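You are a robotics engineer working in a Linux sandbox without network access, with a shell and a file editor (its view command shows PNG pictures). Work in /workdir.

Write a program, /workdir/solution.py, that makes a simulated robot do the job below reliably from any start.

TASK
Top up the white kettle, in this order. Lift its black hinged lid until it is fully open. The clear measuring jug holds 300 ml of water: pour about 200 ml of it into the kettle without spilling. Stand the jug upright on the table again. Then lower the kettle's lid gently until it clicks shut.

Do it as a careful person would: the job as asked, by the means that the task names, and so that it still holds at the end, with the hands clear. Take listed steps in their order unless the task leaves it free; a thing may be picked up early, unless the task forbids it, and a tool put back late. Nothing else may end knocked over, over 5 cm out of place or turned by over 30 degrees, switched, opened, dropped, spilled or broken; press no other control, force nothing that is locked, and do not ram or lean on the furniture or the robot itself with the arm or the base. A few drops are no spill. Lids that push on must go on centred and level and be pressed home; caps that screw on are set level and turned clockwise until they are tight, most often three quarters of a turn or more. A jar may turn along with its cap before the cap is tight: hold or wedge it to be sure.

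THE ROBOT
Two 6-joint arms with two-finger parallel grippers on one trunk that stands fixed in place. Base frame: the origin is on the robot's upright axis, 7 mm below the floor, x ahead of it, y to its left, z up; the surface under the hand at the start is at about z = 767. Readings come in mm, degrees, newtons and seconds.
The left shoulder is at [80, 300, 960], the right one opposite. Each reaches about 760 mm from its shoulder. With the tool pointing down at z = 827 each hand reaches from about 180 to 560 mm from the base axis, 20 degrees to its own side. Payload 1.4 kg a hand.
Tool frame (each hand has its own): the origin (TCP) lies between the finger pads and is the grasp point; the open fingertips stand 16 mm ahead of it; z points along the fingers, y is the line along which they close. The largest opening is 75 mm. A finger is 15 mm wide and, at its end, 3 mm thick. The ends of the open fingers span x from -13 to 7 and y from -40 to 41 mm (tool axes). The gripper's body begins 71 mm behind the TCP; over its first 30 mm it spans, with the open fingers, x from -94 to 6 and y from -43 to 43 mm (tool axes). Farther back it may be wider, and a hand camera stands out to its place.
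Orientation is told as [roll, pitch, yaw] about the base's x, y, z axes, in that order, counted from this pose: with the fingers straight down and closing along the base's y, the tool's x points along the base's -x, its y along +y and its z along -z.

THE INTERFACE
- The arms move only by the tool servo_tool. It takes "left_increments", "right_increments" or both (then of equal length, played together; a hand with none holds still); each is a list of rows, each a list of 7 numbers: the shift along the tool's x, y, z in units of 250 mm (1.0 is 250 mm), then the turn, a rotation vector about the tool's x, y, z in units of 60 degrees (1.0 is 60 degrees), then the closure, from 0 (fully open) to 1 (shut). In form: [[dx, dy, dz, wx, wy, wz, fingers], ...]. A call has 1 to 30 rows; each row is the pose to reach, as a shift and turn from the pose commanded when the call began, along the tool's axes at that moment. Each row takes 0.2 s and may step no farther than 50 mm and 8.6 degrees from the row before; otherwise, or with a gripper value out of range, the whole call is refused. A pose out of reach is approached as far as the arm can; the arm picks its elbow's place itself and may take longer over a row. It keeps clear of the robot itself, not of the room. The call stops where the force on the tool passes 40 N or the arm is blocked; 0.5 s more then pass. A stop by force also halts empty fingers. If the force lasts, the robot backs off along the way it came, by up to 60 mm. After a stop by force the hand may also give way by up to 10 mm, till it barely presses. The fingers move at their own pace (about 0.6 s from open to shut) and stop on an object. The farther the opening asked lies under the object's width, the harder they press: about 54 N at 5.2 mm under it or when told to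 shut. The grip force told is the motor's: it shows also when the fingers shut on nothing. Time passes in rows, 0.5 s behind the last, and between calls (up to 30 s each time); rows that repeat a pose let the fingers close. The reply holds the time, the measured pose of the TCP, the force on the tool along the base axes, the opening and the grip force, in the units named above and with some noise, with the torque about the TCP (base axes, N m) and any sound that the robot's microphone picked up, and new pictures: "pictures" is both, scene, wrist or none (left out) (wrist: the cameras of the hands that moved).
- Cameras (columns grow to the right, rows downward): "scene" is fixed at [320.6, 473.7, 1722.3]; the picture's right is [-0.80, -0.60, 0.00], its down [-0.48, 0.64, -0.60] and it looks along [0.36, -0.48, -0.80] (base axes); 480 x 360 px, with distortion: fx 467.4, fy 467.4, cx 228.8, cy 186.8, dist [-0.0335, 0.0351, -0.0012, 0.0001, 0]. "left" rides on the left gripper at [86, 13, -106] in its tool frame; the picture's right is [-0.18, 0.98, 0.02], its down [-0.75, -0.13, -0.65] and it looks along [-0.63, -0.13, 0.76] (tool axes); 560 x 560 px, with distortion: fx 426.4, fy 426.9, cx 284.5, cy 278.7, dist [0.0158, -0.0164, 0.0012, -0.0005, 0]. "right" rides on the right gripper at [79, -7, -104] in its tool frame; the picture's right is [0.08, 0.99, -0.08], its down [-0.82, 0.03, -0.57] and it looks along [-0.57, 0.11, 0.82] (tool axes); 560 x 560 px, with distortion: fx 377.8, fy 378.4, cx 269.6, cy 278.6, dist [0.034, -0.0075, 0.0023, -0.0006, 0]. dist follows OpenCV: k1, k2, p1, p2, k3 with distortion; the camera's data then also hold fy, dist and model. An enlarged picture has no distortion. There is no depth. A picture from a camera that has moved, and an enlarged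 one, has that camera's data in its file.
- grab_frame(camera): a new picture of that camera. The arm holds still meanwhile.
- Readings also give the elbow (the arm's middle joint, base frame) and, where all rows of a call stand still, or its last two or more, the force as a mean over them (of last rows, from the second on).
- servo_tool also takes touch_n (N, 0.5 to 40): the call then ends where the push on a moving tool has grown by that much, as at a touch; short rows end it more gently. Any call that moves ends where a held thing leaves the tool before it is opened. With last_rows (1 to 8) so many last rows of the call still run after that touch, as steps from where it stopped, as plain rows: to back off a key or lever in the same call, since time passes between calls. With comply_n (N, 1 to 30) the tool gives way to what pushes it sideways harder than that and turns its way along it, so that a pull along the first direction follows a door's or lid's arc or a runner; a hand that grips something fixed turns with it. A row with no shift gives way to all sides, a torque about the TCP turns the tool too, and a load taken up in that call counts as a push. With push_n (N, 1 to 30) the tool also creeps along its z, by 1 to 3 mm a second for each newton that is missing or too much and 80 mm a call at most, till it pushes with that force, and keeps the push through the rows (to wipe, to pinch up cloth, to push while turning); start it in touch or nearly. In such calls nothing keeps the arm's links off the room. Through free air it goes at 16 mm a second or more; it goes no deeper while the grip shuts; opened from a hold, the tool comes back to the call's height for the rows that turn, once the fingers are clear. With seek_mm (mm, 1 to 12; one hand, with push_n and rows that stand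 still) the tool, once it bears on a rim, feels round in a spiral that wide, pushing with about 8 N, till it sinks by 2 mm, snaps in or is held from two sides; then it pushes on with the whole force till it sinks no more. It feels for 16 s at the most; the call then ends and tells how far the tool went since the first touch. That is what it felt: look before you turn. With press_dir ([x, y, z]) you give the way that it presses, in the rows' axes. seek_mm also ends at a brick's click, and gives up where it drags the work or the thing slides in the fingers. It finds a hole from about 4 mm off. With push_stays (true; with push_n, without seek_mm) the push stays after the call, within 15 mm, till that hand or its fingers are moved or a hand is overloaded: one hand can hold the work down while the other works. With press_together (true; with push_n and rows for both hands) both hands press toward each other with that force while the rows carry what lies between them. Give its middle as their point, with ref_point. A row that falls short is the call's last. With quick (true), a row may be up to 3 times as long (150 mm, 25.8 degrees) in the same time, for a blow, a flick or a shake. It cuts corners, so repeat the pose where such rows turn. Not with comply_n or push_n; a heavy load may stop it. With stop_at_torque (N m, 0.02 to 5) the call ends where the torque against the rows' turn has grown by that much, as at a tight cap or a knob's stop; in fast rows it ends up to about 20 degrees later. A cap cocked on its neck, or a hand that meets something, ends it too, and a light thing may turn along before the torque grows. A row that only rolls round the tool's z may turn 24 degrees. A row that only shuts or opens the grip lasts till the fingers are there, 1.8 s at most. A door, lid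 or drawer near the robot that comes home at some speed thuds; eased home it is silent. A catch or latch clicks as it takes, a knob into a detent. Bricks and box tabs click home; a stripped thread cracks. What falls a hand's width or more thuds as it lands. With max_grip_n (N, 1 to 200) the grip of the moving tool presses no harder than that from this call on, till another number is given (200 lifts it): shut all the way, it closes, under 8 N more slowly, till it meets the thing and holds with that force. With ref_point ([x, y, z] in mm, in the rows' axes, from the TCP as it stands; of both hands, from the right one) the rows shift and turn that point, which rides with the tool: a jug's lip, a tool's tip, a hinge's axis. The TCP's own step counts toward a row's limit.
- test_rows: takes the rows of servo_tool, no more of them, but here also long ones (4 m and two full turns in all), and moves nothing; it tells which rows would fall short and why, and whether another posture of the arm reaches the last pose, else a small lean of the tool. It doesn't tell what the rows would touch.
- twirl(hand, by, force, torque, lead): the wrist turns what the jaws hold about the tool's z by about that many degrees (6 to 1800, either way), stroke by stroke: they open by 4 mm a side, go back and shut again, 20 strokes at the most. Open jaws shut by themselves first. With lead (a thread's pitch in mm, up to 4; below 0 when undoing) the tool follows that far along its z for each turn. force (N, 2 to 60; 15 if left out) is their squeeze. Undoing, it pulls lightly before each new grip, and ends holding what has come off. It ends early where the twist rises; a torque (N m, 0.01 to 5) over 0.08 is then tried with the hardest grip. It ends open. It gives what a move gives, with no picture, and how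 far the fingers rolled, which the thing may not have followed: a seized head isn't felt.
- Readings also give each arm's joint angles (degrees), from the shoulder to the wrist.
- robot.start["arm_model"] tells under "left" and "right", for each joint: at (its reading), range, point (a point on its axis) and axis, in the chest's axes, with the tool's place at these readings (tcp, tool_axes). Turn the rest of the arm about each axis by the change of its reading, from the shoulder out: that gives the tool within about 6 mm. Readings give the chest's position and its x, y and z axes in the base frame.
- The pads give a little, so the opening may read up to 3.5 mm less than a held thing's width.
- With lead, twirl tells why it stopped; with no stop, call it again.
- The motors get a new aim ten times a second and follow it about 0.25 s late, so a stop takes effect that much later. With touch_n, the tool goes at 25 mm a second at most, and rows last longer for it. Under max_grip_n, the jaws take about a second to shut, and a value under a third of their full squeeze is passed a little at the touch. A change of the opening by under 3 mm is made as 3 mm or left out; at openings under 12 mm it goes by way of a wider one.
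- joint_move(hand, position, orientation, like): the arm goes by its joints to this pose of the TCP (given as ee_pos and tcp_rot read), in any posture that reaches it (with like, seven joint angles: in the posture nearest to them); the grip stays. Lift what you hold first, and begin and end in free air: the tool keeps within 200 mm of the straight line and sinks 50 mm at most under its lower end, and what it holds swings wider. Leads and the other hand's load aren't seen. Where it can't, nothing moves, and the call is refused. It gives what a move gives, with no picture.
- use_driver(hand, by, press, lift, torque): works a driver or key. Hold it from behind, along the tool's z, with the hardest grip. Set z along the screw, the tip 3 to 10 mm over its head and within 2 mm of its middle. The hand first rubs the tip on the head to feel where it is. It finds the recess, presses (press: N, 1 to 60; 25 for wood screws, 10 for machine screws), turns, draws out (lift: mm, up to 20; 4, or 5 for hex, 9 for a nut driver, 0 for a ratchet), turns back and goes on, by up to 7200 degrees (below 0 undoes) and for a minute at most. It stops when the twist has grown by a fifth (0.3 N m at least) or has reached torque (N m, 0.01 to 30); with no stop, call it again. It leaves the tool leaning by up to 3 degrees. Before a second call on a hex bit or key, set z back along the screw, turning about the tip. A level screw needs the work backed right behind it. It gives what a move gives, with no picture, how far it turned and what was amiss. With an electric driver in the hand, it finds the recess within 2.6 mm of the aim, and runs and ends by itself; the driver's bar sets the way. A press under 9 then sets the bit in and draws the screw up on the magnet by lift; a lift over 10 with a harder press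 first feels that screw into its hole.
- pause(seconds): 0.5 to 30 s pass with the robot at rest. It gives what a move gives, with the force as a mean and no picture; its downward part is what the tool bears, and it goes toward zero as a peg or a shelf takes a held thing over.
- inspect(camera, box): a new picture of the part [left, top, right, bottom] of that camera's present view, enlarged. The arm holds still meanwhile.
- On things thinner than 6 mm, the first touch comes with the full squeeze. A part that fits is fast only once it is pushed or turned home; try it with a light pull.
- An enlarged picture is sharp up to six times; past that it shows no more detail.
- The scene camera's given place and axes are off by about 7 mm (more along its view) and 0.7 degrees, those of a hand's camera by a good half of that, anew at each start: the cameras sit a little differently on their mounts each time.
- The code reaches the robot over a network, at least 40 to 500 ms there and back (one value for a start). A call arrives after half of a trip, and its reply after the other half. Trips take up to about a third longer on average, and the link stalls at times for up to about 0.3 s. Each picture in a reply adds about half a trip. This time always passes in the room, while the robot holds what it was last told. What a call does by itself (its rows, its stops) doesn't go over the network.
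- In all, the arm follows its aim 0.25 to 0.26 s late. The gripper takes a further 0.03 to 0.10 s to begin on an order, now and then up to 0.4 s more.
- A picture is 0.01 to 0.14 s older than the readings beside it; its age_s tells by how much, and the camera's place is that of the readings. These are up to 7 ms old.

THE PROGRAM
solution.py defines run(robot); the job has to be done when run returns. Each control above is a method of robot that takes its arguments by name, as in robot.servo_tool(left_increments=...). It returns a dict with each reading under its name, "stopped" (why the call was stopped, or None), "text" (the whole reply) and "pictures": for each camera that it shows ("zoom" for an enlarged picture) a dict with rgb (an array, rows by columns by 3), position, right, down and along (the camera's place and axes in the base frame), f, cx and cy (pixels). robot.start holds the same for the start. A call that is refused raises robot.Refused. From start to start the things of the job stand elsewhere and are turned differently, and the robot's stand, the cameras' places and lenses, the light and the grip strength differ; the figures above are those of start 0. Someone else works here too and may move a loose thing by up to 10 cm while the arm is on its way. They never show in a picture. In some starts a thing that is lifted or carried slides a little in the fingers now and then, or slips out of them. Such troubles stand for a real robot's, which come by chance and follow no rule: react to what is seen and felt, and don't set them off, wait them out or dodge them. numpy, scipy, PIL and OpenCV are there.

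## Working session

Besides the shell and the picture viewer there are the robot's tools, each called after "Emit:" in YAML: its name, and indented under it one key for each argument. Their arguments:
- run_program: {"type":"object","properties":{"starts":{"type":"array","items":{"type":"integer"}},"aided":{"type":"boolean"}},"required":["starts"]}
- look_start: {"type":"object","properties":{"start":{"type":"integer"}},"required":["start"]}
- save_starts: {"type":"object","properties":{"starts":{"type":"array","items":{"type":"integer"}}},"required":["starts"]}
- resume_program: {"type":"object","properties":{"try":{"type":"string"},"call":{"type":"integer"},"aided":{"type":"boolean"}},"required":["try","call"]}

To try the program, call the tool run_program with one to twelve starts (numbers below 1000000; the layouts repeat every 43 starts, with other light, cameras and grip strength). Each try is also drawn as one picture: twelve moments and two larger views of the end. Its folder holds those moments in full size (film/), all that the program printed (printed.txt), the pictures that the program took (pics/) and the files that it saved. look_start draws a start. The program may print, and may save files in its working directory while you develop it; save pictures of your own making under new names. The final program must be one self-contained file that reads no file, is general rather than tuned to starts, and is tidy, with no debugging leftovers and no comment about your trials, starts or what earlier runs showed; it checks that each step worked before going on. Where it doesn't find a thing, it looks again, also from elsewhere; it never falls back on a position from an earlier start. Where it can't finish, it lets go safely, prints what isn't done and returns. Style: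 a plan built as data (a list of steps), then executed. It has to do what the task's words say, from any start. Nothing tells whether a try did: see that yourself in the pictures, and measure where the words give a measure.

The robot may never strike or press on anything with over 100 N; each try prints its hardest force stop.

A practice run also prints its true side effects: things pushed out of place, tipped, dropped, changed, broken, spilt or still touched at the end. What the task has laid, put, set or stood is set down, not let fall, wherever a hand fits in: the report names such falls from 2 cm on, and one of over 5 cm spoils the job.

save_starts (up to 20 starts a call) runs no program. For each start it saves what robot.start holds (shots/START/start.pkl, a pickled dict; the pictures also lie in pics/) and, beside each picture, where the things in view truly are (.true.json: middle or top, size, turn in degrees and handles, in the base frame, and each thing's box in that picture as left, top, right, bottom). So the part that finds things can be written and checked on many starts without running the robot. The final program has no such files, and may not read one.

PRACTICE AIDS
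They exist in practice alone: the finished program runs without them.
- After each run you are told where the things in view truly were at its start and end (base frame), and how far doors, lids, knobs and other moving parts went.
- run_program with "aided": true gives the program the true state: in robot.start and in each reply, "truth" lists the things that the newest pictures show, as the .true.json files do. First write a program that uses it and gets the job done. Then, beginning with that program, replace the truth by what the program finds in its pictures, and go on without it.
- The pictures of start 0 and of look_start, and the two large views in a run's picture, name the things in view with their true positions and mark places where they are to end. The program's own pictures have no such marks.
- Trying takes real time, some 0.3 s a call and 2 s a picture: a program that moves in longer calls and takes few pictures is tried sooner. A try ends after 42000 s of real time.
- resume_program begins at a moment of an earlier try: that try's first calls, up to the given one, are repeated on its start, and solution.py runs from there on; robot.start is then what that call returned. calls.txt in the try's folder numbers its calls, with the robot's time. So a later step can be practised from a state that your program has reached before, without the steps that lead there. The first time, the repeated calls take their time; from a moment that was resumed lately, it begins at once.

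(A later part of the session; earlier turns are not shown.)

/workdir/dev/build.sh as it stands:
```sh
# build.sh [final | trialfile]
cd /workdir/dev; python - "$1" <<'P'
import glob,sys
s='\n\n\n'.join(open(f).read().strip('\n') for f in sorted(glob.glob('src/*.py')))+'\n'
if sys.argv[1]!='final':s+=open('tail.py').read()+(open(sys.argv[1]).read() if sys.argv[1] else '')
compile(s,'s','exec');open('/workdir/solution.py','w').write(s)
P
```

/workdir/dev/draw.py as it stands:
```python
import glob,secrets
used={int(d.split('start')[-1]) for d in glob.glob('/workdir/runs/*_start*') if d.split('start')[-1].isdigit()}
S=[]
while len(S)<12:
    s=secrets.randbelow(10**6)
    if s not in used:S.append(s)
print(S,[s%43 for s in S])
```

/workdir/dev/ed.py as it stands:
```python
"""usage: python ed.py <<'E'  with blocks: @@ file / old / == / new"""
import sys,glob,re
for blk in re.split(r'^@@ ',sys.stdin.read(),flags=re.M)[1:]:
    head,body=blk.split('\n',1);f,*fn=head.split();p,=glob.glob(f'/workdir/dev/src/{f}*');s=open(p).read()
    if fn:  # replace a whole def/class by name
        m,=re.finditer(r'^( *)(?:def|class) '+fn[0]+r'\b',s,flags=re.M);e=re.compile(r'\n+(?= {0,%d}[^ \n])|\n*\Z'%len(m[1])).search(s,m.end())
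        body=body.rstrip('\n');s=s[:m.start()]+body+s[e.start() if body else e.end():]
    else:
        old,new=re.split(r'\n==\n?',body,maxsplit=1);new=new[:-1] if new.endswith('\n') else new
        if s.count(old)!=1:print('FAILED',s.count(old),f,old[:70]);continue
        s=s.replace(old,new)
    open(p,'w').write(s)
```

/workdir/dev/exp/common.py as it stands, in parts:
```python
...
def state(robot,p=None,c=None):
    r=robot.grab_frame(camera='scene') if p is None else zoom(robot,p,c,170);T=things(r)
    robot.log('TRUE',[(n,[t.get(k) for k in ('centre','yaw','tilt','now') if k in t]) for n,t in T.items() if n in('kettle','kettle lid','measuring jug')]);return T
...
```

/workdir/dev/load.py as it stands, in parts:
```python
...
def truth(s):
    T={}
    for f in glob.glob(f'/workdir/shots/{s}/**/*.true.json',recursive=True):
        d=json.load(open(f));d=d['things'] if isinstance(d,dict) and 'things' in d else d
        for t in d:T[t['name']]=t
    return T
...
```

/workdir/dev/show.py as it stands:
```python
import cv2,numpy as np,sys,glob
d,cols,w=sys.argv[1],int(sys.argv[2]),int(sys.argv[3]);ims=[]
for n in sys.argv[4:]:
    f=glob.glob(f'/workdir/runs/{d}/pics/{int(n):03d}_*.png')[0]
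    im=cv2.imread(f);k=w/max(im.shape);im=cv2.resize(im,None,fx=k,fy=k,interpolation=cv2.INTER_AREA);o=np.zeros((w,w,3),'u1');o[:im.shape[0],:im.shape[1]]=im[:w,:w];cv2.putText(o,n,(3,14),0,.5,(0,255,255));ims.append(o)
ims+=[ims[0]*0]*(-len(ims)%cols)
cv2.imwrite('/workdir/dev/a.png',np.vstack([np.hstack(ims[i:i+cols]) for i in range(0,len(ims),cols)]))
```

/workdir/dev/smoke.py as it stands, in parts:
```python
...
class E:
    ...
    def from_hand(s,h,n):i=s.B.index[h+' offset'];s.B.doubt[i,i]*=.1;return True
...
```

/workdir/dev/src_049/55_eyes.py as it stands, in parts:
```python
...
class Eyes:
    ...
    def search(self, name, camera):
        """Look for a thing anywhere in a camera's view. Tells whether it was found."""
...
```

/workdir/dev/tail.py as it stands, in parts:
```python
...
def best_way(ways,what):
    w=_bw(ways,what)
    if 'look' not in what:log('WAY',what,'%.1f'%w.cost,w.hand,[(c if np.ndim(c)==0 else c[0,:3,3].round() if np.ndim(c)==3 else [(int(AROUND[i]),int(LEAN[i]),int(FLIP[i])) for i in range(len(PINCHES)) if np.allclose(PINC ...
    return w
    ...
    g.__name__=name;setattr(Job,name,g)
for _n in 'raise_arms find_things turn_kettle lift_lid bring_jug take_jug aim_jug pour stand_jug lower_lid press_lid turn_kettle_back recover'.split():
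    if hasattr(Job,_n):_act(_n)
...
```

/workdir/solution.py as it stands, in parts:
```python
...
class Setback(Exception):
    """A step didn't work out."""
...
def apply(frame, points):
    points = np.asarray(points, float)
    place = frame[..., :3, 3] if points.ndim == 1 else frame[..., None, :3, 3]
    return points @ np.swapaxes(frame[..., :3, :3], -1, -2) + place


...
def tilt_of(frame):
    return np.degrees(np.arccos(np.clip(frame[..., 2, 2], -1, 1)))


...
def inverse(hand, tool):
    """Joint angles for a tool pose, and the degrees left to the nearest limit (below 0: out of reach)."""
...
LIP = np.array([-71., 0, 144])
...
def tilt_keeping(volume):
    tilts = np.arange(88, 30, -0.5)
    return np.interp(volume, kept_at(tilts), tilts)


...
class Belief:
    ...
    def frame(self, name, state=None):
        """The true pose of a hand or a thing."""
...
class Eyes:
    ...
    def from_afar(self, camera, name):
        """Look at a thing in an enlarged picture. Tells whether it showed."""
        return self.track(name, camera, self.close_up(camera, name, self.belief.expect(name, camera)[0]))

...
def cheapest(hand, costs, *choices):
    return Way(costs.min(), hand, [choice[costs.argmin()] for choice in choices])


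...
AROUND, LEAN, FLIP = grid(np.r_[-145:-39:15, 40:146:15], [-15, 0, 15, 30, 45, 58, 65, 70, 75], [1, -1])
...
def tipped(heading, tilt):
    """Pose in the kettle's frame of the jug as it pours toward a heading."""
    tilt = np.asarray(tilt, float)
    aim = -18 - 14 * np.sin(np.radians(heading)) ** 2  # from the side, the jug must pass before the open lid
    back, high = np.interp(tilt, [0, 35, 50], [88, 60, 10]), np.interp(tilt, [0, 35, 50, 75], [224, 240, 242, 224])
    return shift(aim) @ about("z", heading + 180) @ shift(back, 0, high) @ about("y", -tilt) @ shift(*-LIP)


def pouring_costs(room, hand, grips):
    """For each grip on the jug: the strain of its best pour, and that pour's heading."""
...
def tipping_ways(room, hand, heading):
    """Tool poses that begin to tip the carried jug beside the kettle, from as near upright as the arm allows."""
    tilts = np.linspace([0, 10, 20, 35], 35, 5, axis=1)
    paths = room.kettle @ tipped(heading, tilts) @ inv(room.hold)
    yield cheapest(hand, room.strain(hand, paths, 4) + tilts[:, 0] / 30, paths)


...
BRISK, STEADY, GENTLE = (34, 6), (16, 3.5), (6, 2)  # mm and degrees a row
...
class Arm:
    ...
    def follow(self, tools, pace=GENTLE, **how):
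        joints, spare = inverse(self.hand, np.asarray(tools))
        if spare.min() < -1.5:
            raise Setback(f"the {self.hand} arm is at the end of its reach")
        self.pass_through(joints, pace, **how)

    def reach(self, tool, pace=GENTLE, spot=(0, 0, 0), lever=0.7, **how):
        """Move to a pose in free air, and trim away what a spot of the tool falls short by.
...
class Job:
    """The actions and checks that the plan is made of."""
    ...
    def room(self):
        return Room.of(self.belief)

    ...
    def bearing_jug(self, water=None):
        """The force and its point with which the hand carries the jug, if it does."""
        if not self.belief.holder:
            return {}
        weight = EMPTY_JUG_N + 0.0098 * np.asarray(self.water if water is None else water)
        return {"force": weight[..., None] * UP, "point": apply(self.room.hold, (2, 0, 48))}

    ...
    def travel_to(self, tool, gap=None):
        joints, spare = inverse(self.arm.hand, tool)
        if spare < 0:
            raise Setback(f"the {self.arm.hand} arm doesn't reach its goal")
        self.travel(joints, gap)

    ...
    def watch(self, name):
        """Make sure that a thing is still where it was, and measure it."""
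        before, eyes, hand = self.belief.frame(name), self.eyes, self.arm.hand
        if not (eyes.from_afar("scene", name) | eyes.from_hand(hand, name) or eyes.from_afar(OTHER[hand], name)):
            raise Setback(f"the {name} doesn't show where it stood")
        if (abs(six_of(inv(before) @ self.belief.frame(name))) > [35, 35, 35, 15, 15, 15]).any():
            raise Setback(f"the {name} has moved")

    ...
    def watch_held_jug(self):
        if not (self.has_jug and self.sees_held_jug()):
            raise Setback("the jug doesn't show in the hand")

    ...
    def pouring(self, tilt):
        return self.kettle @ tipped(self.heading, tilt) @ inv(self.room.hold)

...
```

View /workdir/dev/a.png

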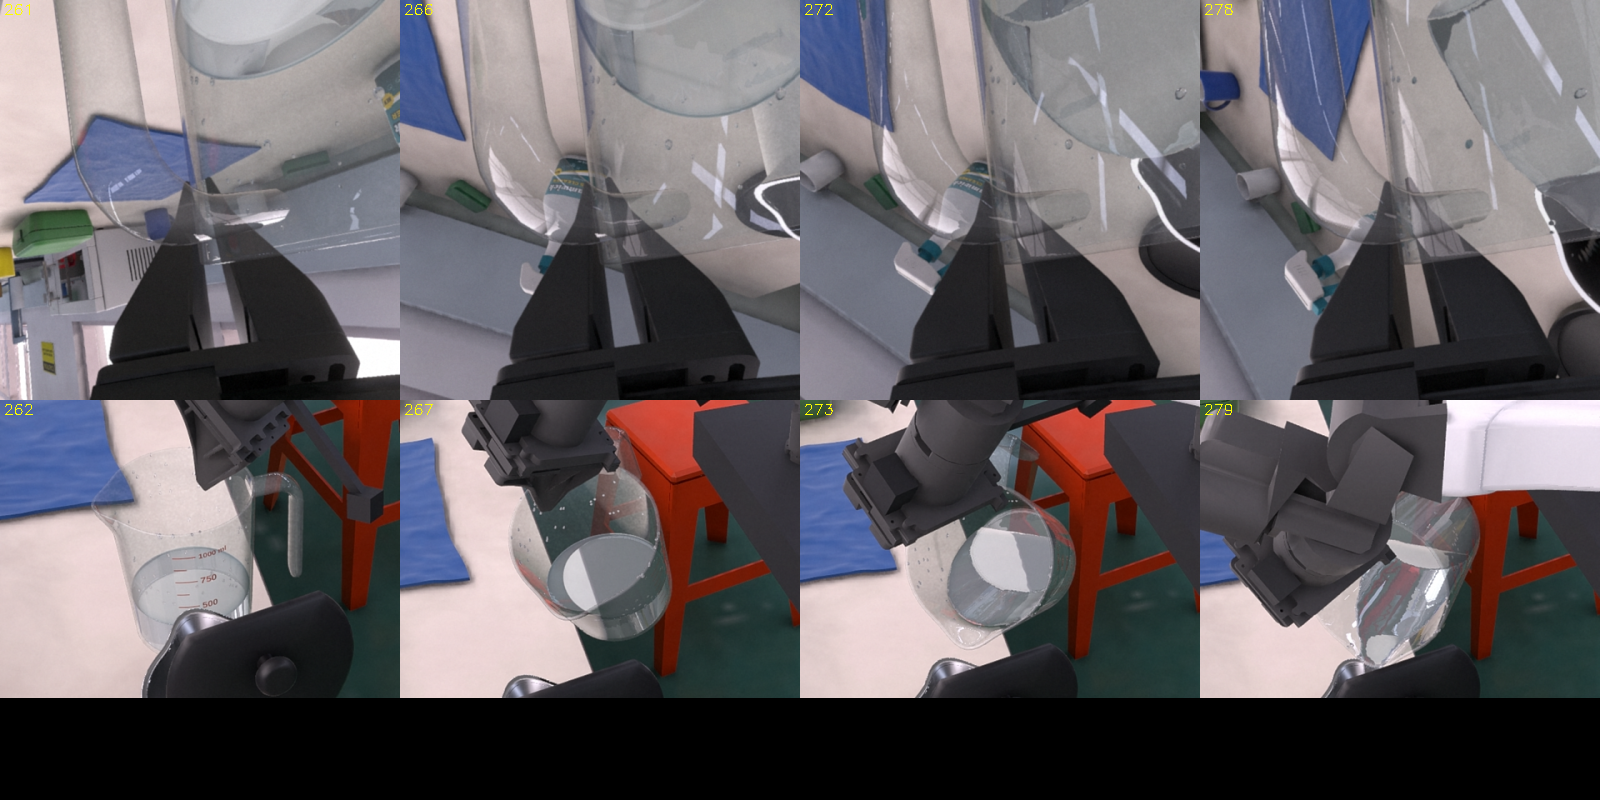

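```bash
cd /workdir/dev && cat > t32.py <<'E'
import glob,re,numpy as np
rows=[]
for f in sorted(glob.glob('/workdir/runs/0[3-5]*/log.txt')):
    L=open(f).read().split('\n');pin=hd=None;inp=False
    pr=open(f.replace('log.txt','printed.txt')).read() if glob.glob(f.replace('log.txt','printed.txt')) else ''
    m=re.search(r'Poured (\d+) of (\d+)',pr);first=True
    for i,l in enumerate(L):
        k=re.search(r'WAY the jug \S+ (\w)\w+ \[\[\((-?\d+), (-?\d+), (-?\d+)\)\]\]',l)
        if k:pin=k.groups()
        k=re.search(r"mouth \S+ \w+ \[(-?\d+)",l)
        if k:hd=k[1]
        if '>> pour' in l:inp=True;sc=[];tl=[];pre=[x for x in L[i-8:i] if 'see jug' in x]
        elif inp and 'see jug' in l:sc.append(l)
        elif inp and 'TILT' in l:tl.append(l.split('TILT')[1])
        elif '<< pour' in l:
            inp=False
            if first and sc and pre:
                g=lambda x:(re.search(r'(ok|NO) \S*/(-?\d+)',x).groups())
                h=lambda x:float(x.split('-> [')[1].replace(']',' ').split()[3])
                print(f.split('/')[3].replace('start',''),','.join(pin or ''),hd,'pre',*[a[0]+b for a,b in map(g,pre)],'in',*[a[0]+b for a,b in map(g,sc)],'sw %.0f>%.0f'%(h(pre[-1]),h(sc[-1])),tl[1] if len(tl)>1 else '',m[1] if m else '','T' if 'hold yet' in pr else '')
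            first=False
E
python t32.py
```

```text
030_14 l,70,30,-1 -80 pre o65 o46 o29 o36 in o19 o41 o18 o64 sw -0>-1  50.1 50  T
030_17 l,40,58,1 -40 pre o97 N21 o17 o58 in N11 o30 N8 o21 sw -0>-2  50.9 50  
030_18 r,-40,45,1 20 pre o90 o49 o28 o38 in o27 o43 o21 o27 sw 1>1  50.9 53  
030_21 l,-40,58,-1 -10 pre o31 N9 o59 in o33 o55 o33 o38 sw -1>-1  50.7 49  
030_29 l,130,45,1 -60 pre o54 o24 o18 o32 in o11 o31 o27 o17 sw -2>-3  50.6 51  
030_50 l,-55,30,1 40 pre o64 o51 o21 o46 in o21 o64 o18 o59 sw 1>0  50.6 51  
032_12 l,40,30,-1 -80 pre o30 o46 N21 in o52 o31 sw -0>-0  73.9 74  
032_16 r,-40,58,1 50 pre o27 o54 in o30 o52 sw 3>3  72.0 73  
032_19 r,40,30,-1 -70 pre o30 o31 o38 in o41 o31 sw -1>-1  73.9 74  
032_23 r,-115,58,-1 40 pre o25 o58 in o26 o60 sw 0>-0  74.3 74  
032_8 r,-40,45,1 30 pre o35 o58 in o41 o57 sw 1>1  73.1 73  
033_26 l,-40,58,-1 10 pre o33 N15 in o32 o41 sw -1>-1  74.1 74  
033_28 l,-40,58,-1 20 pre o21 o20 in o18 o15 sw -1>-1  75.8 75  
033_30 l,40,58,1 -30 pre o18 o25 in o16 o28 sw 3>3  74.9 75  
033_35 r,55,45,-1 -50 pre o43 o22 o47 in o23 o46 sw -0>-0  75.5 75  
033_36 r,-130,45,-1 50 pre o34 o57 in o40 o52 sw -2>-2  75.8 76  
033_37 l,-40,30,1 40 pre o44 o48 o40 o50 in o37 o43 sw 1>1  74.2 74  
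033_39 l,130,58,1 -80 pre o28 o45 in o36 o53 sw 2>2  74.3 74  
033_41 l,85,30,-1 -80 pre o26 o60 in o29 o59 sw 1>1  77.4 78  T
034_63 l,40,58,1 -40 pre o17 o49 in o19 o62 sw 2>2   
034_65 r,-130,45,-1 70 pre o27 o59 in o29 o45 sw -0>-0   
034_68 r,130,30,1 -70 pre o28 o28 in o27 o23 sw -0>-0   
034_70 r,40,45,-1 -60 pre o19 o43 in o27 o39 sw -0>0   
034_74 l,-115,58,-1 50 pre o23 o49 in o23 o58 sw -1>-2   
034_75 r,55,45,-1 -50 pre o28 o52 in o30 o45 sw -1>-1   
034_76 l,-130,58,-1 50 pre o28 o40 in o27 o42 sw -7>-8   
034_83 r,55,30,-1 -50 pre o16 o50 in o20 o30 sw 0>0   
034_85 l,40,58,1 20 pre o18 N14 in o22 N17 sw 6>7   
036_259918 l,40,45,-1 -70 pre o32 o42 in o41 o39 sw 1>1  76.6 76  
036_520589 l,-115,58,-1 50 pre o24 o32 in o26 o54 sw -5>-6  76.0 76  
037_677150 r,55,45,-1 -10 pre N13 o18 o19 in o33 o29 sw -1>-0  74.3 74  
042_259918 l,70,30,-1 -80 pre o50 o40 o52 in o41 o56 sw 1>2  214 T
042_4300 l,55,45,-1 -80 pre o28 o45 in o35 o48 sw -1>-1  183 
042_4307 l,-70,30,1 40 pre o25 o54 in o21 o39 sw 0>2  209 
042_4309 l,-40,45,1 50 pre o33 o19 in o35 o36 sw -0>0  206 
042_4313 l,40,45,-1 -80 pre o25 o33 in o20 N16 sw -1>-3  205 
042_4321 l,40,45,-1 -80 pre o27 o56 in o35 o60 sw -2>-2  197 
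042_4338 l,130,45,1 -60 pre o21 o70 in o24 o72 sw 1>1  185 
042_677150 l,40,30,-1 -80 pre o47 o57 in o43 o54 sw 9>9  178 
043_21009 r,130,30,1 -70 pre o22 o29 in o21 o53 sw 4>4  192 
043_401905 r,40,45,-1 -50 pre o31 o50 in o39 o58 sw 0>1  181 
043_44731 r,130,45,1 -80 pre o29 o51 in o24 o52 sw 4>4  194 
043_465018 r,-55,45,1 70 pre o24 o43 in o26 o58 sw 0>1  225 
043_505818 l,-40,45,1 50 pre o45 o45 o39 in o44 o44 sw 2>2  189 
043_577575 l,-40,30,1 50 pre o64 o31 o62 in o24 o65 sw 0>0  211 
043_587555 l,40,45,-1 -80 pre o42 o31 in o45 o33 sw 1>0  218 
043_652646 r,40,45,-1 -40 pre o52 o40 o48 in o40 o48 sw -0>0  202 
043_839373 l,40,45,-1 -80 pre o28 o36 in o38 o45 sw -5>-7  197 
043_964753 l,-40,45,-1 30 pre o24 o42 in o27 o33 sw 0>-0  202 
044_19 r,40,30,-1 -70 pre o33 o24 o35 o39 in o36 o28 sw -1>-0  74.2 74 197 
044_25 r,40,30,-1 -70 pre o45 o28 o48 in o33 o45 sw -0>0  74.5 74 183 
044_27 r,40,45,-1 -50 pre o44 o38 o49 in o40 o47 sw -0>-0  74.4 74 191 
044_32 r,55,45,-1 -50 pre o71 o21 o76 in o28 o60 sw -2>-2  74.6 74 186 
044_36 r,-130,45,-1 50 pre o34 o57 in o40 o53 sw -1>-1  75.3 75 207 
044_40 r,70,30,-1 -60 pre o32 o40 o31 in o44 o35 sw -1>-0  75.9 75 200 
046_343749 l,-70,30,1 70 pre o57 o40 o57 in o36 o55 sw -4>-4  75.7 76 212 
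046_890285 l,40,45,-1 -80 pre o40 o30 in o38 o30 sw -2>-2  74.8 74 189 
047_19 r,40,30,-1 -70 pre o32 o36 o39 in o40 o24 sw -1>-1  72.4 72 204 T
047_25 r,130,30,1 -70 pre o27 o51 in o30 o41 sw -0>-0  72.7 73 191 T
047_27 r,40,45,-1 -50 pre o36 o51 in o36 o49 sw -2>-1  72.5 72 188 T
047_31 l,-130,45,-1 60 pre o24 o55 in o24 o48 sw -1>-2  71.5 73 220 T
047_36 r,-130,45,-1 50 pre o29 o50 in o31 o51 sw -1>-2  73.4 73 219 T
048_25 r,130,30,1 -70 pre o28 o50 in o27 o51 sw -1>-0  73.2 73 183 T
048_27 r,40,45,-1 -50 pre o36 o55 in o38 o46 sw -1>-0  72.5 72 187 T
048_40 r,55,30,-1 -50 pre o27 N22 in o31 o36 sw 0>0  73.0 72 187 
048_890285 l,40,45,-1 -80 pre o45 o22 in o41 o25 sw -2>-2  72.4 70 209 T
051_10 r,-40,30,1 40 pre o38 o52 o34 o57 in o25 o55 sw -0>-0  73.8 75 214 
051_25 r,130,30,1 -70 pre o26 o54 in o31 o52 sw -0>0  75.3 75 191 
051_27 r,40,45,-1 -60 pre o35 o49 in o39 o47 sw 0>0  74.8 74 221 T
051_31 l,-130,45,-1 60 pre o23 o44 in o28 o47 sw -2>-3  74.6 75 220 
051_38 l,115,45,1 -70 pre o28 o36 in o34 o32 sw 2>2  74.8 74 208 
051_39 l,130,45,1 -80 pre o31 o48 in o33 o49 sw 2>2  75.5 75 207 
054_353265 l,40,45,1 -40 pre o19 o44 in o20 o17 sw 4>4  74.8 75 205 
```

```bash
cd /workdir/dev && cat carry_probe.txt; cat after_carry.txt | cut -c1-200 | head -70
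```

```text
import sys
_aim=Job.aim_jug;_send=Arm.send;ROWS=[]
def send(s,rows,gaps):ROWS.extend(rows);_send(s,rows,gaps)
Arm.send=send
def aim(s):
    ROWS.clear();room=s.room;_aim(s);J=np.array(ROWS)@room.hold;t=tilt_of(J);k=np.argmax(t>34.5) if t.max()>34.5 else len(t)
    lip=norm(apply(J,LIP)[:,:2]-s.kettle[:2,3],axis=1);far=lip>135;q,sp=inverse(s.arm.hand,np.array(ROWS))
    print(s.arm.hand[0],'head',s.heading,'rows',len(J),'far',far.sum(),'max tilt far %.0f'%t[far].max(initial=0),'max z far %.0f'%(J[far,2,3]-s.kettle[2,3]).max(initial=0),'spare %.0f clear %.0f'%(sp.min(),room.clearance(s.arm.hand,q,4).min()),file=sys.stderr)
aim.__name__='aim_jug'
PLAN[:]=[s._replace(actions=[aim if a is _aim else a for a in s.actions]) for s in PLAN]
l head -80 rows 63 far 34 max tilt far 36 max z far 310 spare 7 clear 18
l head -90 rows 78 far 13 max tilt far 22 max z far 235 spare 7 clear 14
r head -50 rows 59 far 13 max tilt far 14 max z far 97 spare 12 clear 31
l head -80 rows 57 far 21 max tilt far 18 max z far 255 spare 17 clear 18
l head -80 rows 68 far 30 max tilt far 24 max z far 294 spare 12 clear 18
l head 30 rows 65 far 29 max tilt far 28 max z far 217 spare 8 clear 13
l head 80 rows 39 far 14 max tilt far 25 max z far 97 spare 15 clear 18
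l head 40 rows 34 far 9 max tilt far 18 max z far 104 spare 16 clear 19
r head 80 rows 47 far 23 max tilt far 25 max z far 199 spare 16 clear 18
l head 50 rows 39 far 12 max tilt far 19 max z far 106 spare 18 clear 17
r head 40 rows 39 far 8 max tilt far 0 max z far 69 spare 21 clear 23
r head -80 rows 63 far 27 max tilt far 13 max z far 118 spare 31 clear 27
l head -80 rows 69 far 35 max tilt far 37 max z far 368 spare 19 clear 18
l head -80 rows 77 far 40 max tilt far 26 max z far 347 spare 23 clear 18
l head -80 rows 55 far 20 max tilt far 18 max z far 232 spare 14 clear 18
r head 70 rows 43 far 15 max tilt far 21 max z far 83 spare 9 clear 13
r head 60 rows 46 far 21 max tilt far 27 max z far 131 spare 14 clear 14
l head 50 rows 51 far 19 max tilt far 14 max z far 93 spare 16 clear 31
l head 60 rows 48 far 0 max tilt far 0 max z far 0 spare 10 clear 9
r head -70 rows 63 far 31 max tilt far 12 max z far 137 spare 14 clear 29
l head -40 rows 52 far 18 max tilt far 0 max z far 70 spare 16 clear 30
l head -80 rows 61 far 28 max tilt far 30 max z far 299 spare 19 clear 18
0:r-130/65,l-130/45,l40/45 1:r-85/30,l-40/15 2:r70/15,r40/45 3:r130/30,l40/30 4:r40/30,l40/30 5:l-40/45 6:r100/30,l-85/30 7:r100/65,l-115/30,l-55/30 8:r85/30,r-85/30 9:r-130/65,l-40/45 10:r-130/15,r-4
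clean 22 picks [ 0  5 15  2]
r head 70 rows 38 far 7 max tilt far 0 max z far 67 spare 18 clear 29
r head 70 rows 65 far 28 max tilt far 22 max z far 170 spare 8 clear 13
l head 30 rows 47 far 0 max tilt far 0 max z far 0 spare 9 clear 19
r head -70 rows 75 far 26 max tilt far 8 max z far 233 spare 7 clear 29
l head -80 rows 80 far 43 max tilt far 34 max z far 318 spare 13 clear 18
r head -50 rows 62 far 21 max tilt far 15 max z far 161 spare 15 clear 31
l head -50 rows 81 far 44 max tilt far 34 max z far 283 spare 11 clear 8
l head -80 rows 62 far 25 max tilt far 32 max z far 337 spare 16 clear 18
l head 30 rows 43 far 12 max tilt far 17 max z far 97 spare 20 clear 18
l head 60 rows 47 far 12 max tilt far 9 max z far 56 spare 9 clear 18
r head -50 rows 70 far 47 max tilt far 29 max z far 243 spare 14 clear 31
l head 60 rows 44 far 11 max tilt far 0 max z far 67 spare 19 clear 30
l head -80 rows 70 far 36 max tilt far 32 max z far 357 spare 11 clear 18
r head -50 rows 67 far 27 max tilt far 18 max z far 164 spare 17 clear 21
r head 60 rows 69 far 30 max tilt far 34 max z far 207 spare 12 clear 10
l head 50 rows 47 far 14 max tilt far 11 max z far 85 spare 19 clear 31
l head -60 rows 98 far 51 max tilt far 18 max z far 322 spare 15 clear 29
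l head -80 rows 67 far 32 max tilt far 21 max z far 135 spare 8 clear 21
r head -50 rows 45 far 20 max tilt far 25 max z far 169 spare 19 clear 31
l head -80 rows 66 far 32 max tilt far 25 max z far 291 spare 16 clear 18
l head 50 rows 41 far 9 max tilt far 9 max z far 78 spare 15 clear 31
22:r-100/15,r-130/45 23:r-130/30 24:r100/30,l-55/45 25:r130/30 26:r130/30,l55/30 27:r40/45 28:l130/45 29:r-115/45,l40/30 30:r-40/15,l-40/45 31:l-115/45 32:r55/45 33:r-115/15,l-130/45 34:l85/30 35:r85/
clean 21 picks [ 0  9 12]
```

View /workdir/runs/053_start156978/film.png

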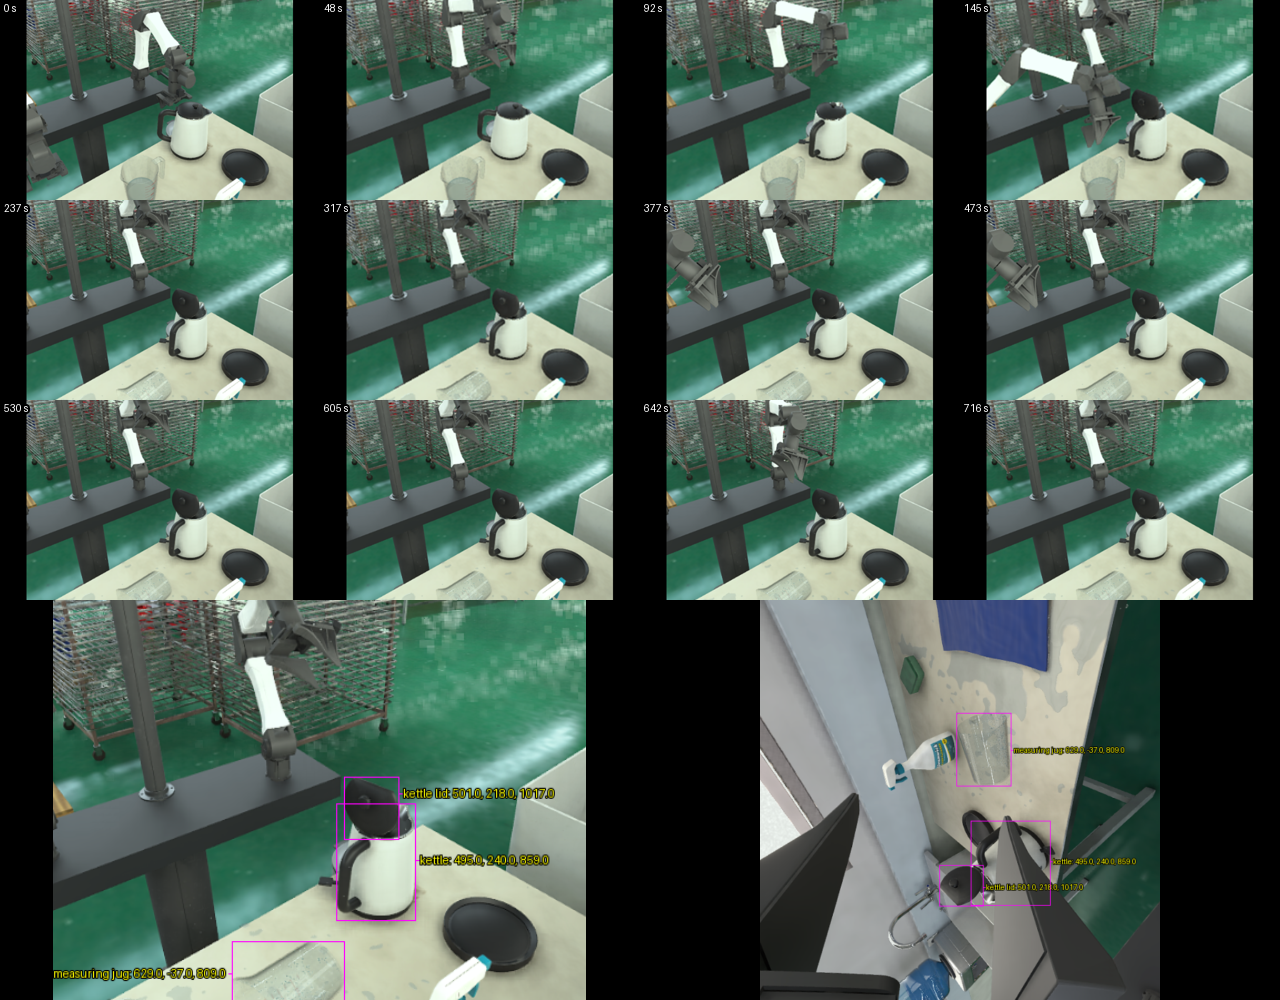

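```bash
cd /workdir/dev && python ed.py <<'E'
@@ 80 aim_jug
    def carry_jug(self):
        """Bring the jug beside the kettle and begin to tip it; change sides if it shifts too far in the fingers."""
        if not self.eyes.from_afar("scene", "kettle"):
            self.eyes.search("kettle", "scene")
        hand = self.arm.hand
        for _ in range(3):
            costs, headings = pouring_costs(self.room, hand, inv(self.room.hold)[None])
            self.heading, = best_way([cheapest(hand, costs, headings)], "the kettle's mouth").choice
            tipping, = best_way(tipping_ways(self.room, hand, self.heading), "the kettle's side").choice
            self.travel_to(tipping[0])
            self.arm.follow(tipping, STEADY, **self.bearing_jug())
            self.watch_held_jug()
            self.watch("kettle")
            if inverse(hand, self.pouring(POURING_TILTS))[1].min() > 0:
                return
        raise Setback("the jug keeps shifting in the fingers")

    def aim_jug(self):
        """Bring the jug's lip over the kettle's mouth, tipped nearly so far that the water runs."""
        dry = tilt_keeping(self.water) - 9.5
        self.arm.follow(self.pouring(np.linspace(35, dry, 5)), STEADY, **self.bearing_jug())
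        self.eyes.from_hand(self.arm.hand, "kettle")
        self.watch_held_jug()
        self.arm.reach(self.pouring(dry), spot=apply(self.room.hold, LIP), lever=3, **self.bearing_jug())
@@ 62
tipped(heading[:, None], [35, 50, 64, 78])
==
tipped(heading[:, None], POURING_TILTS)
@@ 62
5 * (abs(LEAN - 22) > 30), np.inf)
==
5 * (abs(LEAN - 22) > 30), np.inf)
POURING_TILTS = [35, 50, 64, 78]
@@ 90
[Job.bring_jug, Job.take_jug, Job.aim_jug, Job.pour, Job.stand_jug],
==
[Job.bring_jug, Job.take_jug, Job.carry_jug, Job.aim_jug, Job.pour, Job.stand_jug],
E
sed -i 's/take_jug aim_jug/take_jug carry_jug aim_jug/' tail.py
bash build.sh final; awk 'length>120' ../solution.py; python -m pyflakes ../solution.py 2>&1 | head
# dry run with the jug swinging in the pinch at the first look beside the kettle
cat > swing_probe.txt <<'E'
_w=Job.watch_held_jug;_t=tipping_ways;N=[0]
def w(s):
    if 30<tilt_of(s.belief.frame('jug'))<40 and not s.belief['hold'].any():
        s.belief.state[s.belief.index['hold']]=np.random.default_rng(N[0]).normal(0,1,6)*[0,4,4,8,1,6];N[0]+=1
    _w(s)
Job.watch_held_jug=w
E
export X="$(cat swing_probe.txt)"; (OMP_NUM_THREADS=1 timeout 560 python smoke.py 0 $(seq 0 21) > s1.txt 2>&1 & OMP_NUM_THREADS=1 timeout 560 python smoke.py 0 $(seq 22 42) > s2.txt 2>&1; wait); cat s1.txt s2.txt | cut -c1-200
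```

```text
python3.13: No module named pyflakes
2 2 [ -2.  -2. -10.   7.] pour, and stand the jug: no arm reaches the kettle's mouth | Poured 200 of 300 ml; the ju
15 15 [-4.  2. -2.  2.] pour, and stand the jug: no arm reaches the kettle's mouth | Poured 200 of 300 ml; the ju
0:r-130/65,l-130/45,l40/45 1:r-85/30,l-40/15 2:r70/15,r40/45,r40/45 3:r130/30,l40/30 4:r40/30,l40/30 5:l-40/45 6:r100/30,l-85/30 7:r100/65,l-115/30,l-55/30 8:r85/30,r-85/30 9:r-130/65,l-40/45 10:r-130
clean 20 picks [ 0  4 14  2]
24 24 [ 1. -5. -1. -1.] pour, and stand the jug: no arm reaches the kettle's mouth | Poured 200 of 300 ml; the ju
35 35 [3. 5. 3. 6.] pour, and stand the jug: no arm reaches the kettle's mouth | Poured 200 of 300 ml; the ju
41 41 [ 1. -0.  2. -5.] pour, and stand the jug: no arm reaches the kettle's mouth | Poured 200 of 300 ml; the ju
22:r-100/15,r-130/45 23:r-130/30 24:r100/30,l-55/45,l-55/45 25:r130/30 26:r130/30,l55/30 27:r40/45 28:l130/45 29:r-115/45,l40/30 30:r-40/15,l-40/45 31:l-115/45 32:r55/45 33:r-115/15,l-130/45 34:l85/30
clean 18 picks [0 9 9]
```

```bash
cd /workdir/dev && sed -n 93,99p ../runs/054_start353265/calls.txt; python show.py 053_start353265 3 520 272 278 284; cat t26.py | head -40
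```

```text
93 178.1 s servo_tool
94 181.1 s servo_tool
95 181.1 s grab_frame
96 181.2 s inspect
97 183.5 s servo_tool
98 186.5 s servo_tool
99 186.5 s grab_frame
from load import *
from scipy.optimize import least_squares
R=pickle.load(open('pours.pkl','rb'));TT=np.arange(30,89,.25);KK=kept_at(TT)
G=np.array([np.interp(r['ts'][-1]-14+np.arange(0,14,.05),r['ts'],r['tl']) for r in R]);v0=np.array([r['v0'] for r in R]);v1=np.array([r['v1'] for r in R])
def sim(x,p):
    V=v0.copy()
    for t in G.T:V=V-.05*np.exp(x[0])*50*(np.maximum(V-np.interp(t+x[1],TT,KK),0)/50)**p
    return V
for p in (1,1.5,2.5):
    s=least_squares(lambda x:sim(x,p)-v1,[0,-2]);print(p,s.x.round(2).tolist(),s.fun.std())
res=-least_squares(lambda x:sim(x,1.5)-v1,[0,-2]).fun
for r,e in sorted(zip(R,res),key=lambda x:x[1]):print(r['run'].ljust(16),'%4.0f'%e,'v0 %.0f'%r['v0'],r['hand'][0],str(r['pin']).ljust(15),'head %4d dir %4.1f sd %.2f'%(r['head'],r['dirn'],r['sd']),r['S'][3:],'S.off %.1f'%(r['S']@r['off']),'az %.0f'%bearing(r['F'][:3,2]))
```

View /workdir/dev/a.png

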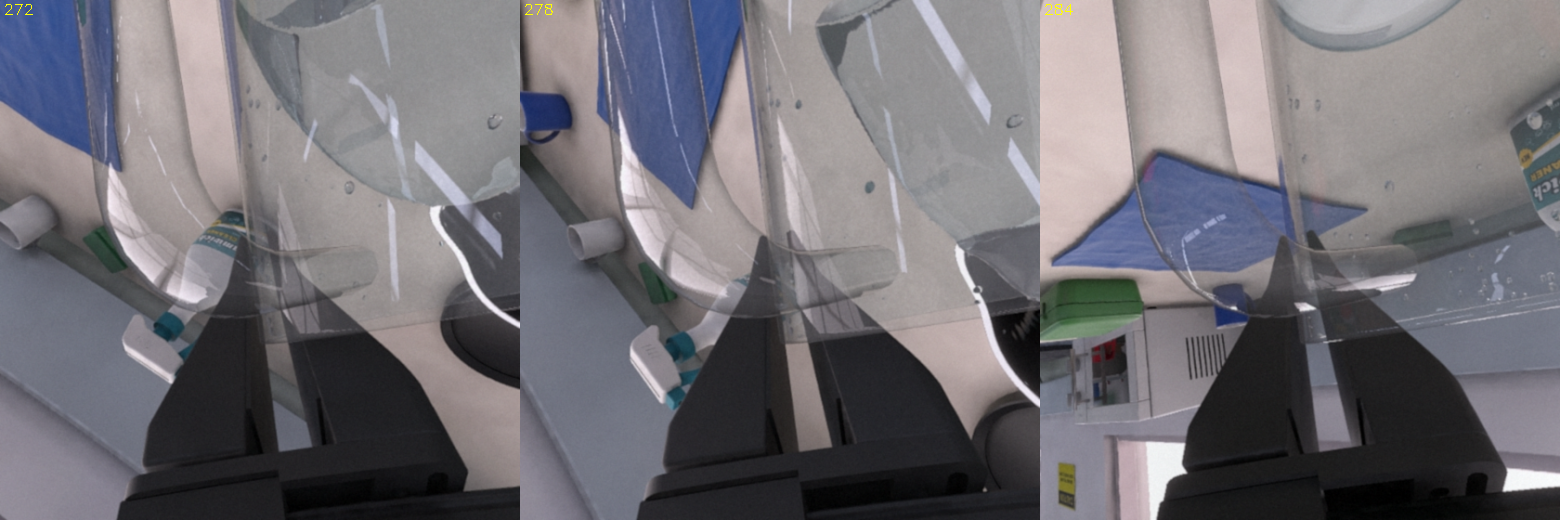

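```bash
cd /workdir/dev && python t26.py | cut -c1-75 | awk 'NR<=3 || NR%2==0' | head -45; python - <<'E'
from load import *
import collections
print(collections.Counter(tuple(truth(s.split('/')[-1]).get('measuring jug',{}).get('size',[])) for s in glob.glob('/workdir/shots/*')))
E
cat t25.py | head -40; grep -h "Poured" ../runs/05[23]*/printed.txt | awk '{printf "%s/%s ",$2,$4}'
```

```text
Counter({(173.0, 120.0, 145.0): 60})
from load import *
import re
R=[]
for d in sorted(sum([glob.glob('/workdir/runs/'+g) for g in sys.argv[1:]],[])):
    try:T=open(d+'/log.txt').read().split('\n')
    except:continue
    lv=lambda l:float(l.split()[-1]) if re.search('see jug .* ok',l) and 'tilt' not in l else None
    num=lambda x:int(re.match(r'\[(\d+)',x)[1])
    for i,l in enumerate(T):
        if '<< pour' in l and '!!' not in T[i-1]:
            v0=[lv(x) for x in T[:i] if lv(x)][-1];nx=([k for k in range(i,len(T)) if '>> pour' in T[k]]+[len(T)])[0];v1=[lv(x) for x in T[i:nx] if lv(x)]
            j=max(k for k in range(i) if '>> pour' in T[k]);M=[num(x) for x in T[j:i] if ' miss ' in x]
            if len(M)!=3 or not v1:continue
            pin=eval(re.search(r'\[\[(\(.*?\))',[x for x in T[:i] if 'WAY the jug' in x][-1])[1])
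            L=load(d);st=pickle.load(open(d+f'/state{num(l)}.pkl','rb'));B=Belief(st[4]);vars(B).update(st[1]);h=st[3]
            hold=Room.of(B).hold;off=B.offsets(h);fr=lambda q:forward(h,np.radians(q)+off)@hold
            P={n:(c,q,r['time_s']) for n,hh,c,q,r in replay(L) if hh==h}
            n0=max(n for n in P if n<M[0]);ts,tl=[P[n0][2]],[tilt_of(fr(P[n0][1]))];prev=n0
            for n in M:
                c,q,t=P[n];a=tilt_of(fr(np.vstack([P[prev][0][-1],c])));e=tilt_of(fr(q));den=a[-1]-a[0]
                u=(a-a[0])/den if abs(den)>.5 else np.linspace(0,1,len(a))
                tl+=list(tl[-1]+(e-tl[-1])*u);ts+=list(t-.25-.2*np.arange(len(a))[::-1]);prev=n
            F=fr(P[M[1]][1]);dirn=np.degrees(np.arctan2(F[2,1],F[2,0]))
            sl=np.array([tilt_of(B.frame('jug',B.state+.01*e_)) for e_ in np.eye(len(B.state))]);sl=(sl-tilt_of(B.frame('jug')))/.01
            R.append(dict(run=d[14:],v0=volume_at(v0),v1=volume_at(v1[-1]),ts=np.array(ts),tl=np.array(tl),pin=pin,hand=h,dirn=dirn,head=st[0]['heading'],sd=(sl@B.doubt@sl)**.5,q=P[M[1]][1],F=F,S=tilt_of(fr(P[M[1]][1]+np.eye(6)))-tilt_of(F),off=np.degrees(off),seen=tilt_of(fr(P[M[0]][1]))))
pickle.dump(R,open('pours.pkl','wb'));print(len(R))
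203/282 222/287 209/283 218/288 196/285 202/287 222/307 192/304 194/288 238/286 234/285 201/291 198/288 201/307 234/283 204/293 210/289 196/295 189/301 199/305 188/289 190/304 Traceback (most recent call last):
  File "/workdir/dev/t26.py", line 4, in <module>
    G=np.array([np.interp(r['ts'][-1]-14+np.arange(0,14,.05),r['ts'],r['tl']) for r in R]);v0=np.array([r['v0'] for r in R]);v1=np.array([r['v1'] for r in R])
                          ~^^^^^^
KeyError: 'ts'
```

```bash
cd /workdir/dev && timeout 500 python t25.py '03[2-9]*' '04*' '05*' && python t26.py | cut -c1-110 | awk 'NR<=12{print} {a[NR]=$0} END{print "..."; for(i=NR-8;i<=NR;i++)print a[i]}'
```

```text
76
1 [-0.04, -2.06] 11.292644938322102
1.5 [-0.27, -1.28] 11.162598709016951
2.5 [-0.81, -0.13] 11.153409127497731
047_start31       -32 v0 300 l (-130, 45, -1)  head   60 dir -1.0 sd 0.44 [ 0.3 -0.9 -0.5] S.off -2.2 az 68
032_start16       -24 v0 302 r (-40, 58, 1)    head   50 dir -1.0 sd 0.45 [ 0.4  0.5 -0.7] S.off 0.6 az 114
043_start465018   -23 v0 283 r (-55, 45, 1)    head   70 dir  1.8 sd 0.46 [-0.   0.6 -0.4] S.off 1.1 az 136
042_start259918   -19 v0 283 l (70, 30, -1)    head  -80 dir -0.1 sd 0.53 [-1.   0.1  0.2] S.off -0.4 az 170
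047_start36       -18 v0 109 r (-130, 45, -1)  head   50 dir -0.4 sd 0.46 [-0.2 -0.8 -0.5] S.off -3.8 az 140
043_start577575   -17 v0 286 l (-40, 30, 1)    head   50 dir -0.6 sd 0.48 [-0.5  0.1 -0.4] S.off -0.1 az 115
051_start31       -16 v0 300 l (-130, 45, -1)  head   60 dir -1.1 sd 0.44 [ 0.3 -0.9 -0.5] S.off -2.4 az 69
051_start10       -16 v0 295 r (-40, 30, 1)    head   40 dir -0.7 sd 0.44 [ 0.1  0.1 -0.4] S.off 0.2 az 136
043_start587555   -16 v0 283 l (40, 45, -1)    head  -80 dir -0.0 sd 0.47 [-0.4 -0.2  0.6] S.off -1.8 az -138
...
043_start401905    14 v0 291 r (40, 45, -1)    head  -50 dir  0.1 sd 0.44 [ 0.2 -0.4  0.6] S.off -0.9 az -52
033_start39        14 v0 286 l (130, 58, 1)    head  -80 dir  0.4 sd 0.43 [0.4 0.8 0.6] S.off 0.5 az -83
043_start839373    14 v0 291 l (40, 45, -1)    head  -80 dir  0.2 sd 0.52 [-1.  -0.   0.6] S.off -6.5 az -160
044_start25        14 v0 290 r (40, 30, -1)    head  -70 dir  0.6 sd 0.44 [ 0.1 -0.1  0.4] S.off -0.4 az -54
042_start4321      15 v0 284 l (40, 45, -1)    head  -80 dir  0.4 sd 0.51 [-0.8 -0.1  0.6] S.off -1.8 az -155
032_start23        15 v0 295 r (-115, 58, -1)  head   40 dir  0.2 sd 0.47 [ 0.3 -0.9 -0.5] S.off -1.3 az 103
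043_start505818    19 v0 300 l (-40, 45, 1)    head   50 dir -1.1 sd 0.49 [-0.8  0.1 -0.6] S.off 1.9 az 123
051_start27        24 v0 287 r (40, 45, -1)    head  -60 dir -0.0 sd 0.44 [-0.  -0.3  0.6] S.off -1.2 az -62
048_start890285    24 v0 290 l (40, 45, -1)    head  -80 dir -0.0 sd 0.54 [-1.  -0.   0.6] S.off -6.2 az -161
```

```bash
cd /workdir/dev && bash build.sh final && cp ../solution.py final_055.py && diff final_053.py final_055.py; python draw.py
```

```text
1049a1050
> POURING_TILTS = [35, 50, 64, 78]
1064c1065
<     paths = room.kettle @ tipped(heading[:, None], [35, 50, 64, 78]) @ grips[which, None]
---
>     paths = room.kettle @ tipped(heading[:, None], POURING_TILTS) @ grips[which, None]
1584,1585c1585,1586
<     def aim_jug(self):
<         """Bring the jug's lip over the kettle's mouth, tipped nearly so far that the water runs."""
---
>     def carry_jug(self):
>         """Bring the jug beside the kettle and begin to tip it; change sides if it shifts too far in the fingers."""
1588,1595c1589,1604
<         hand, dry = self.arm.hand, tilt_keeping(self.water) - 9.5
<         costs, headings = pouring_costs(self.room, hand, inv(self.room.hold)[None])
<         self.heading, = best_way([cheapest(hand, costs, headings)], "the kettle's mouth").choice
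<         tipping, = best_way(tipping_ways(self.room, hand, self.heading), "the kettle's side").choice
<         self.travel_to(tipping[0])
<         self.arm.follow(tipping, STEADY, **self.bearing_jug())
<         self.watch_held_jug()
<         self.watch("kettle")
---
>         hand = self.arm.hand
>         for _ in range(3):
>             costs, headings = pouring_costs(self.room, hand, inv(self.room.hold)[None])
>             self.heading, = best_way([cheapest(hand, costs, headings)], "the kettle's mouth").choice
>             tipping, = best_way(tipping_ways(self.room, hand, self.heading), "the kettle's side").choice
>             self.travel_to(tipping[0])
>             self.arm.follow(tipping, STEADY, **self.bearing_jug())
>             self.watch_held_jug()
>             self.watch("kettle")
>             if inverse(hand, self.pouring(POURING_TILTS))[1].min() > 0:
>                 return
>         raise Setback("the jug keeps shifting in the fingers")
> 
>     def aim_jug(self):
>         """Bring the jug's lip over the kettle's mouth, tipped nearly so far that the water runs."""
>         dry = tilt_keeping(self.water) - 9.5
1597c1606
<         self.eyes.from_hand(hand, "kettle")
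---
>         self.eyes.from_hand(self.arm.hand, "kettle")
1662c1671
<     Step("pour, and stand the jug", [Job.bring_jug, Job.take_jug, Job.aim_jug, Job.pour, Job.stand_jug],
---
>     Step("pour, and stand the jug", [Job.bring_jug, Job.take_jug, Job.carry_jug, Job.aim_jug, Job.pour, Job.stand_jug],
[512944, 490688, 478137, 969961, 734159, 724165, 118883, 805200, 167765, 921031, 500648, 103596] [40, 15, 20, 10, 20, 2, 31, 25, 22, 14, 42, 9]
```

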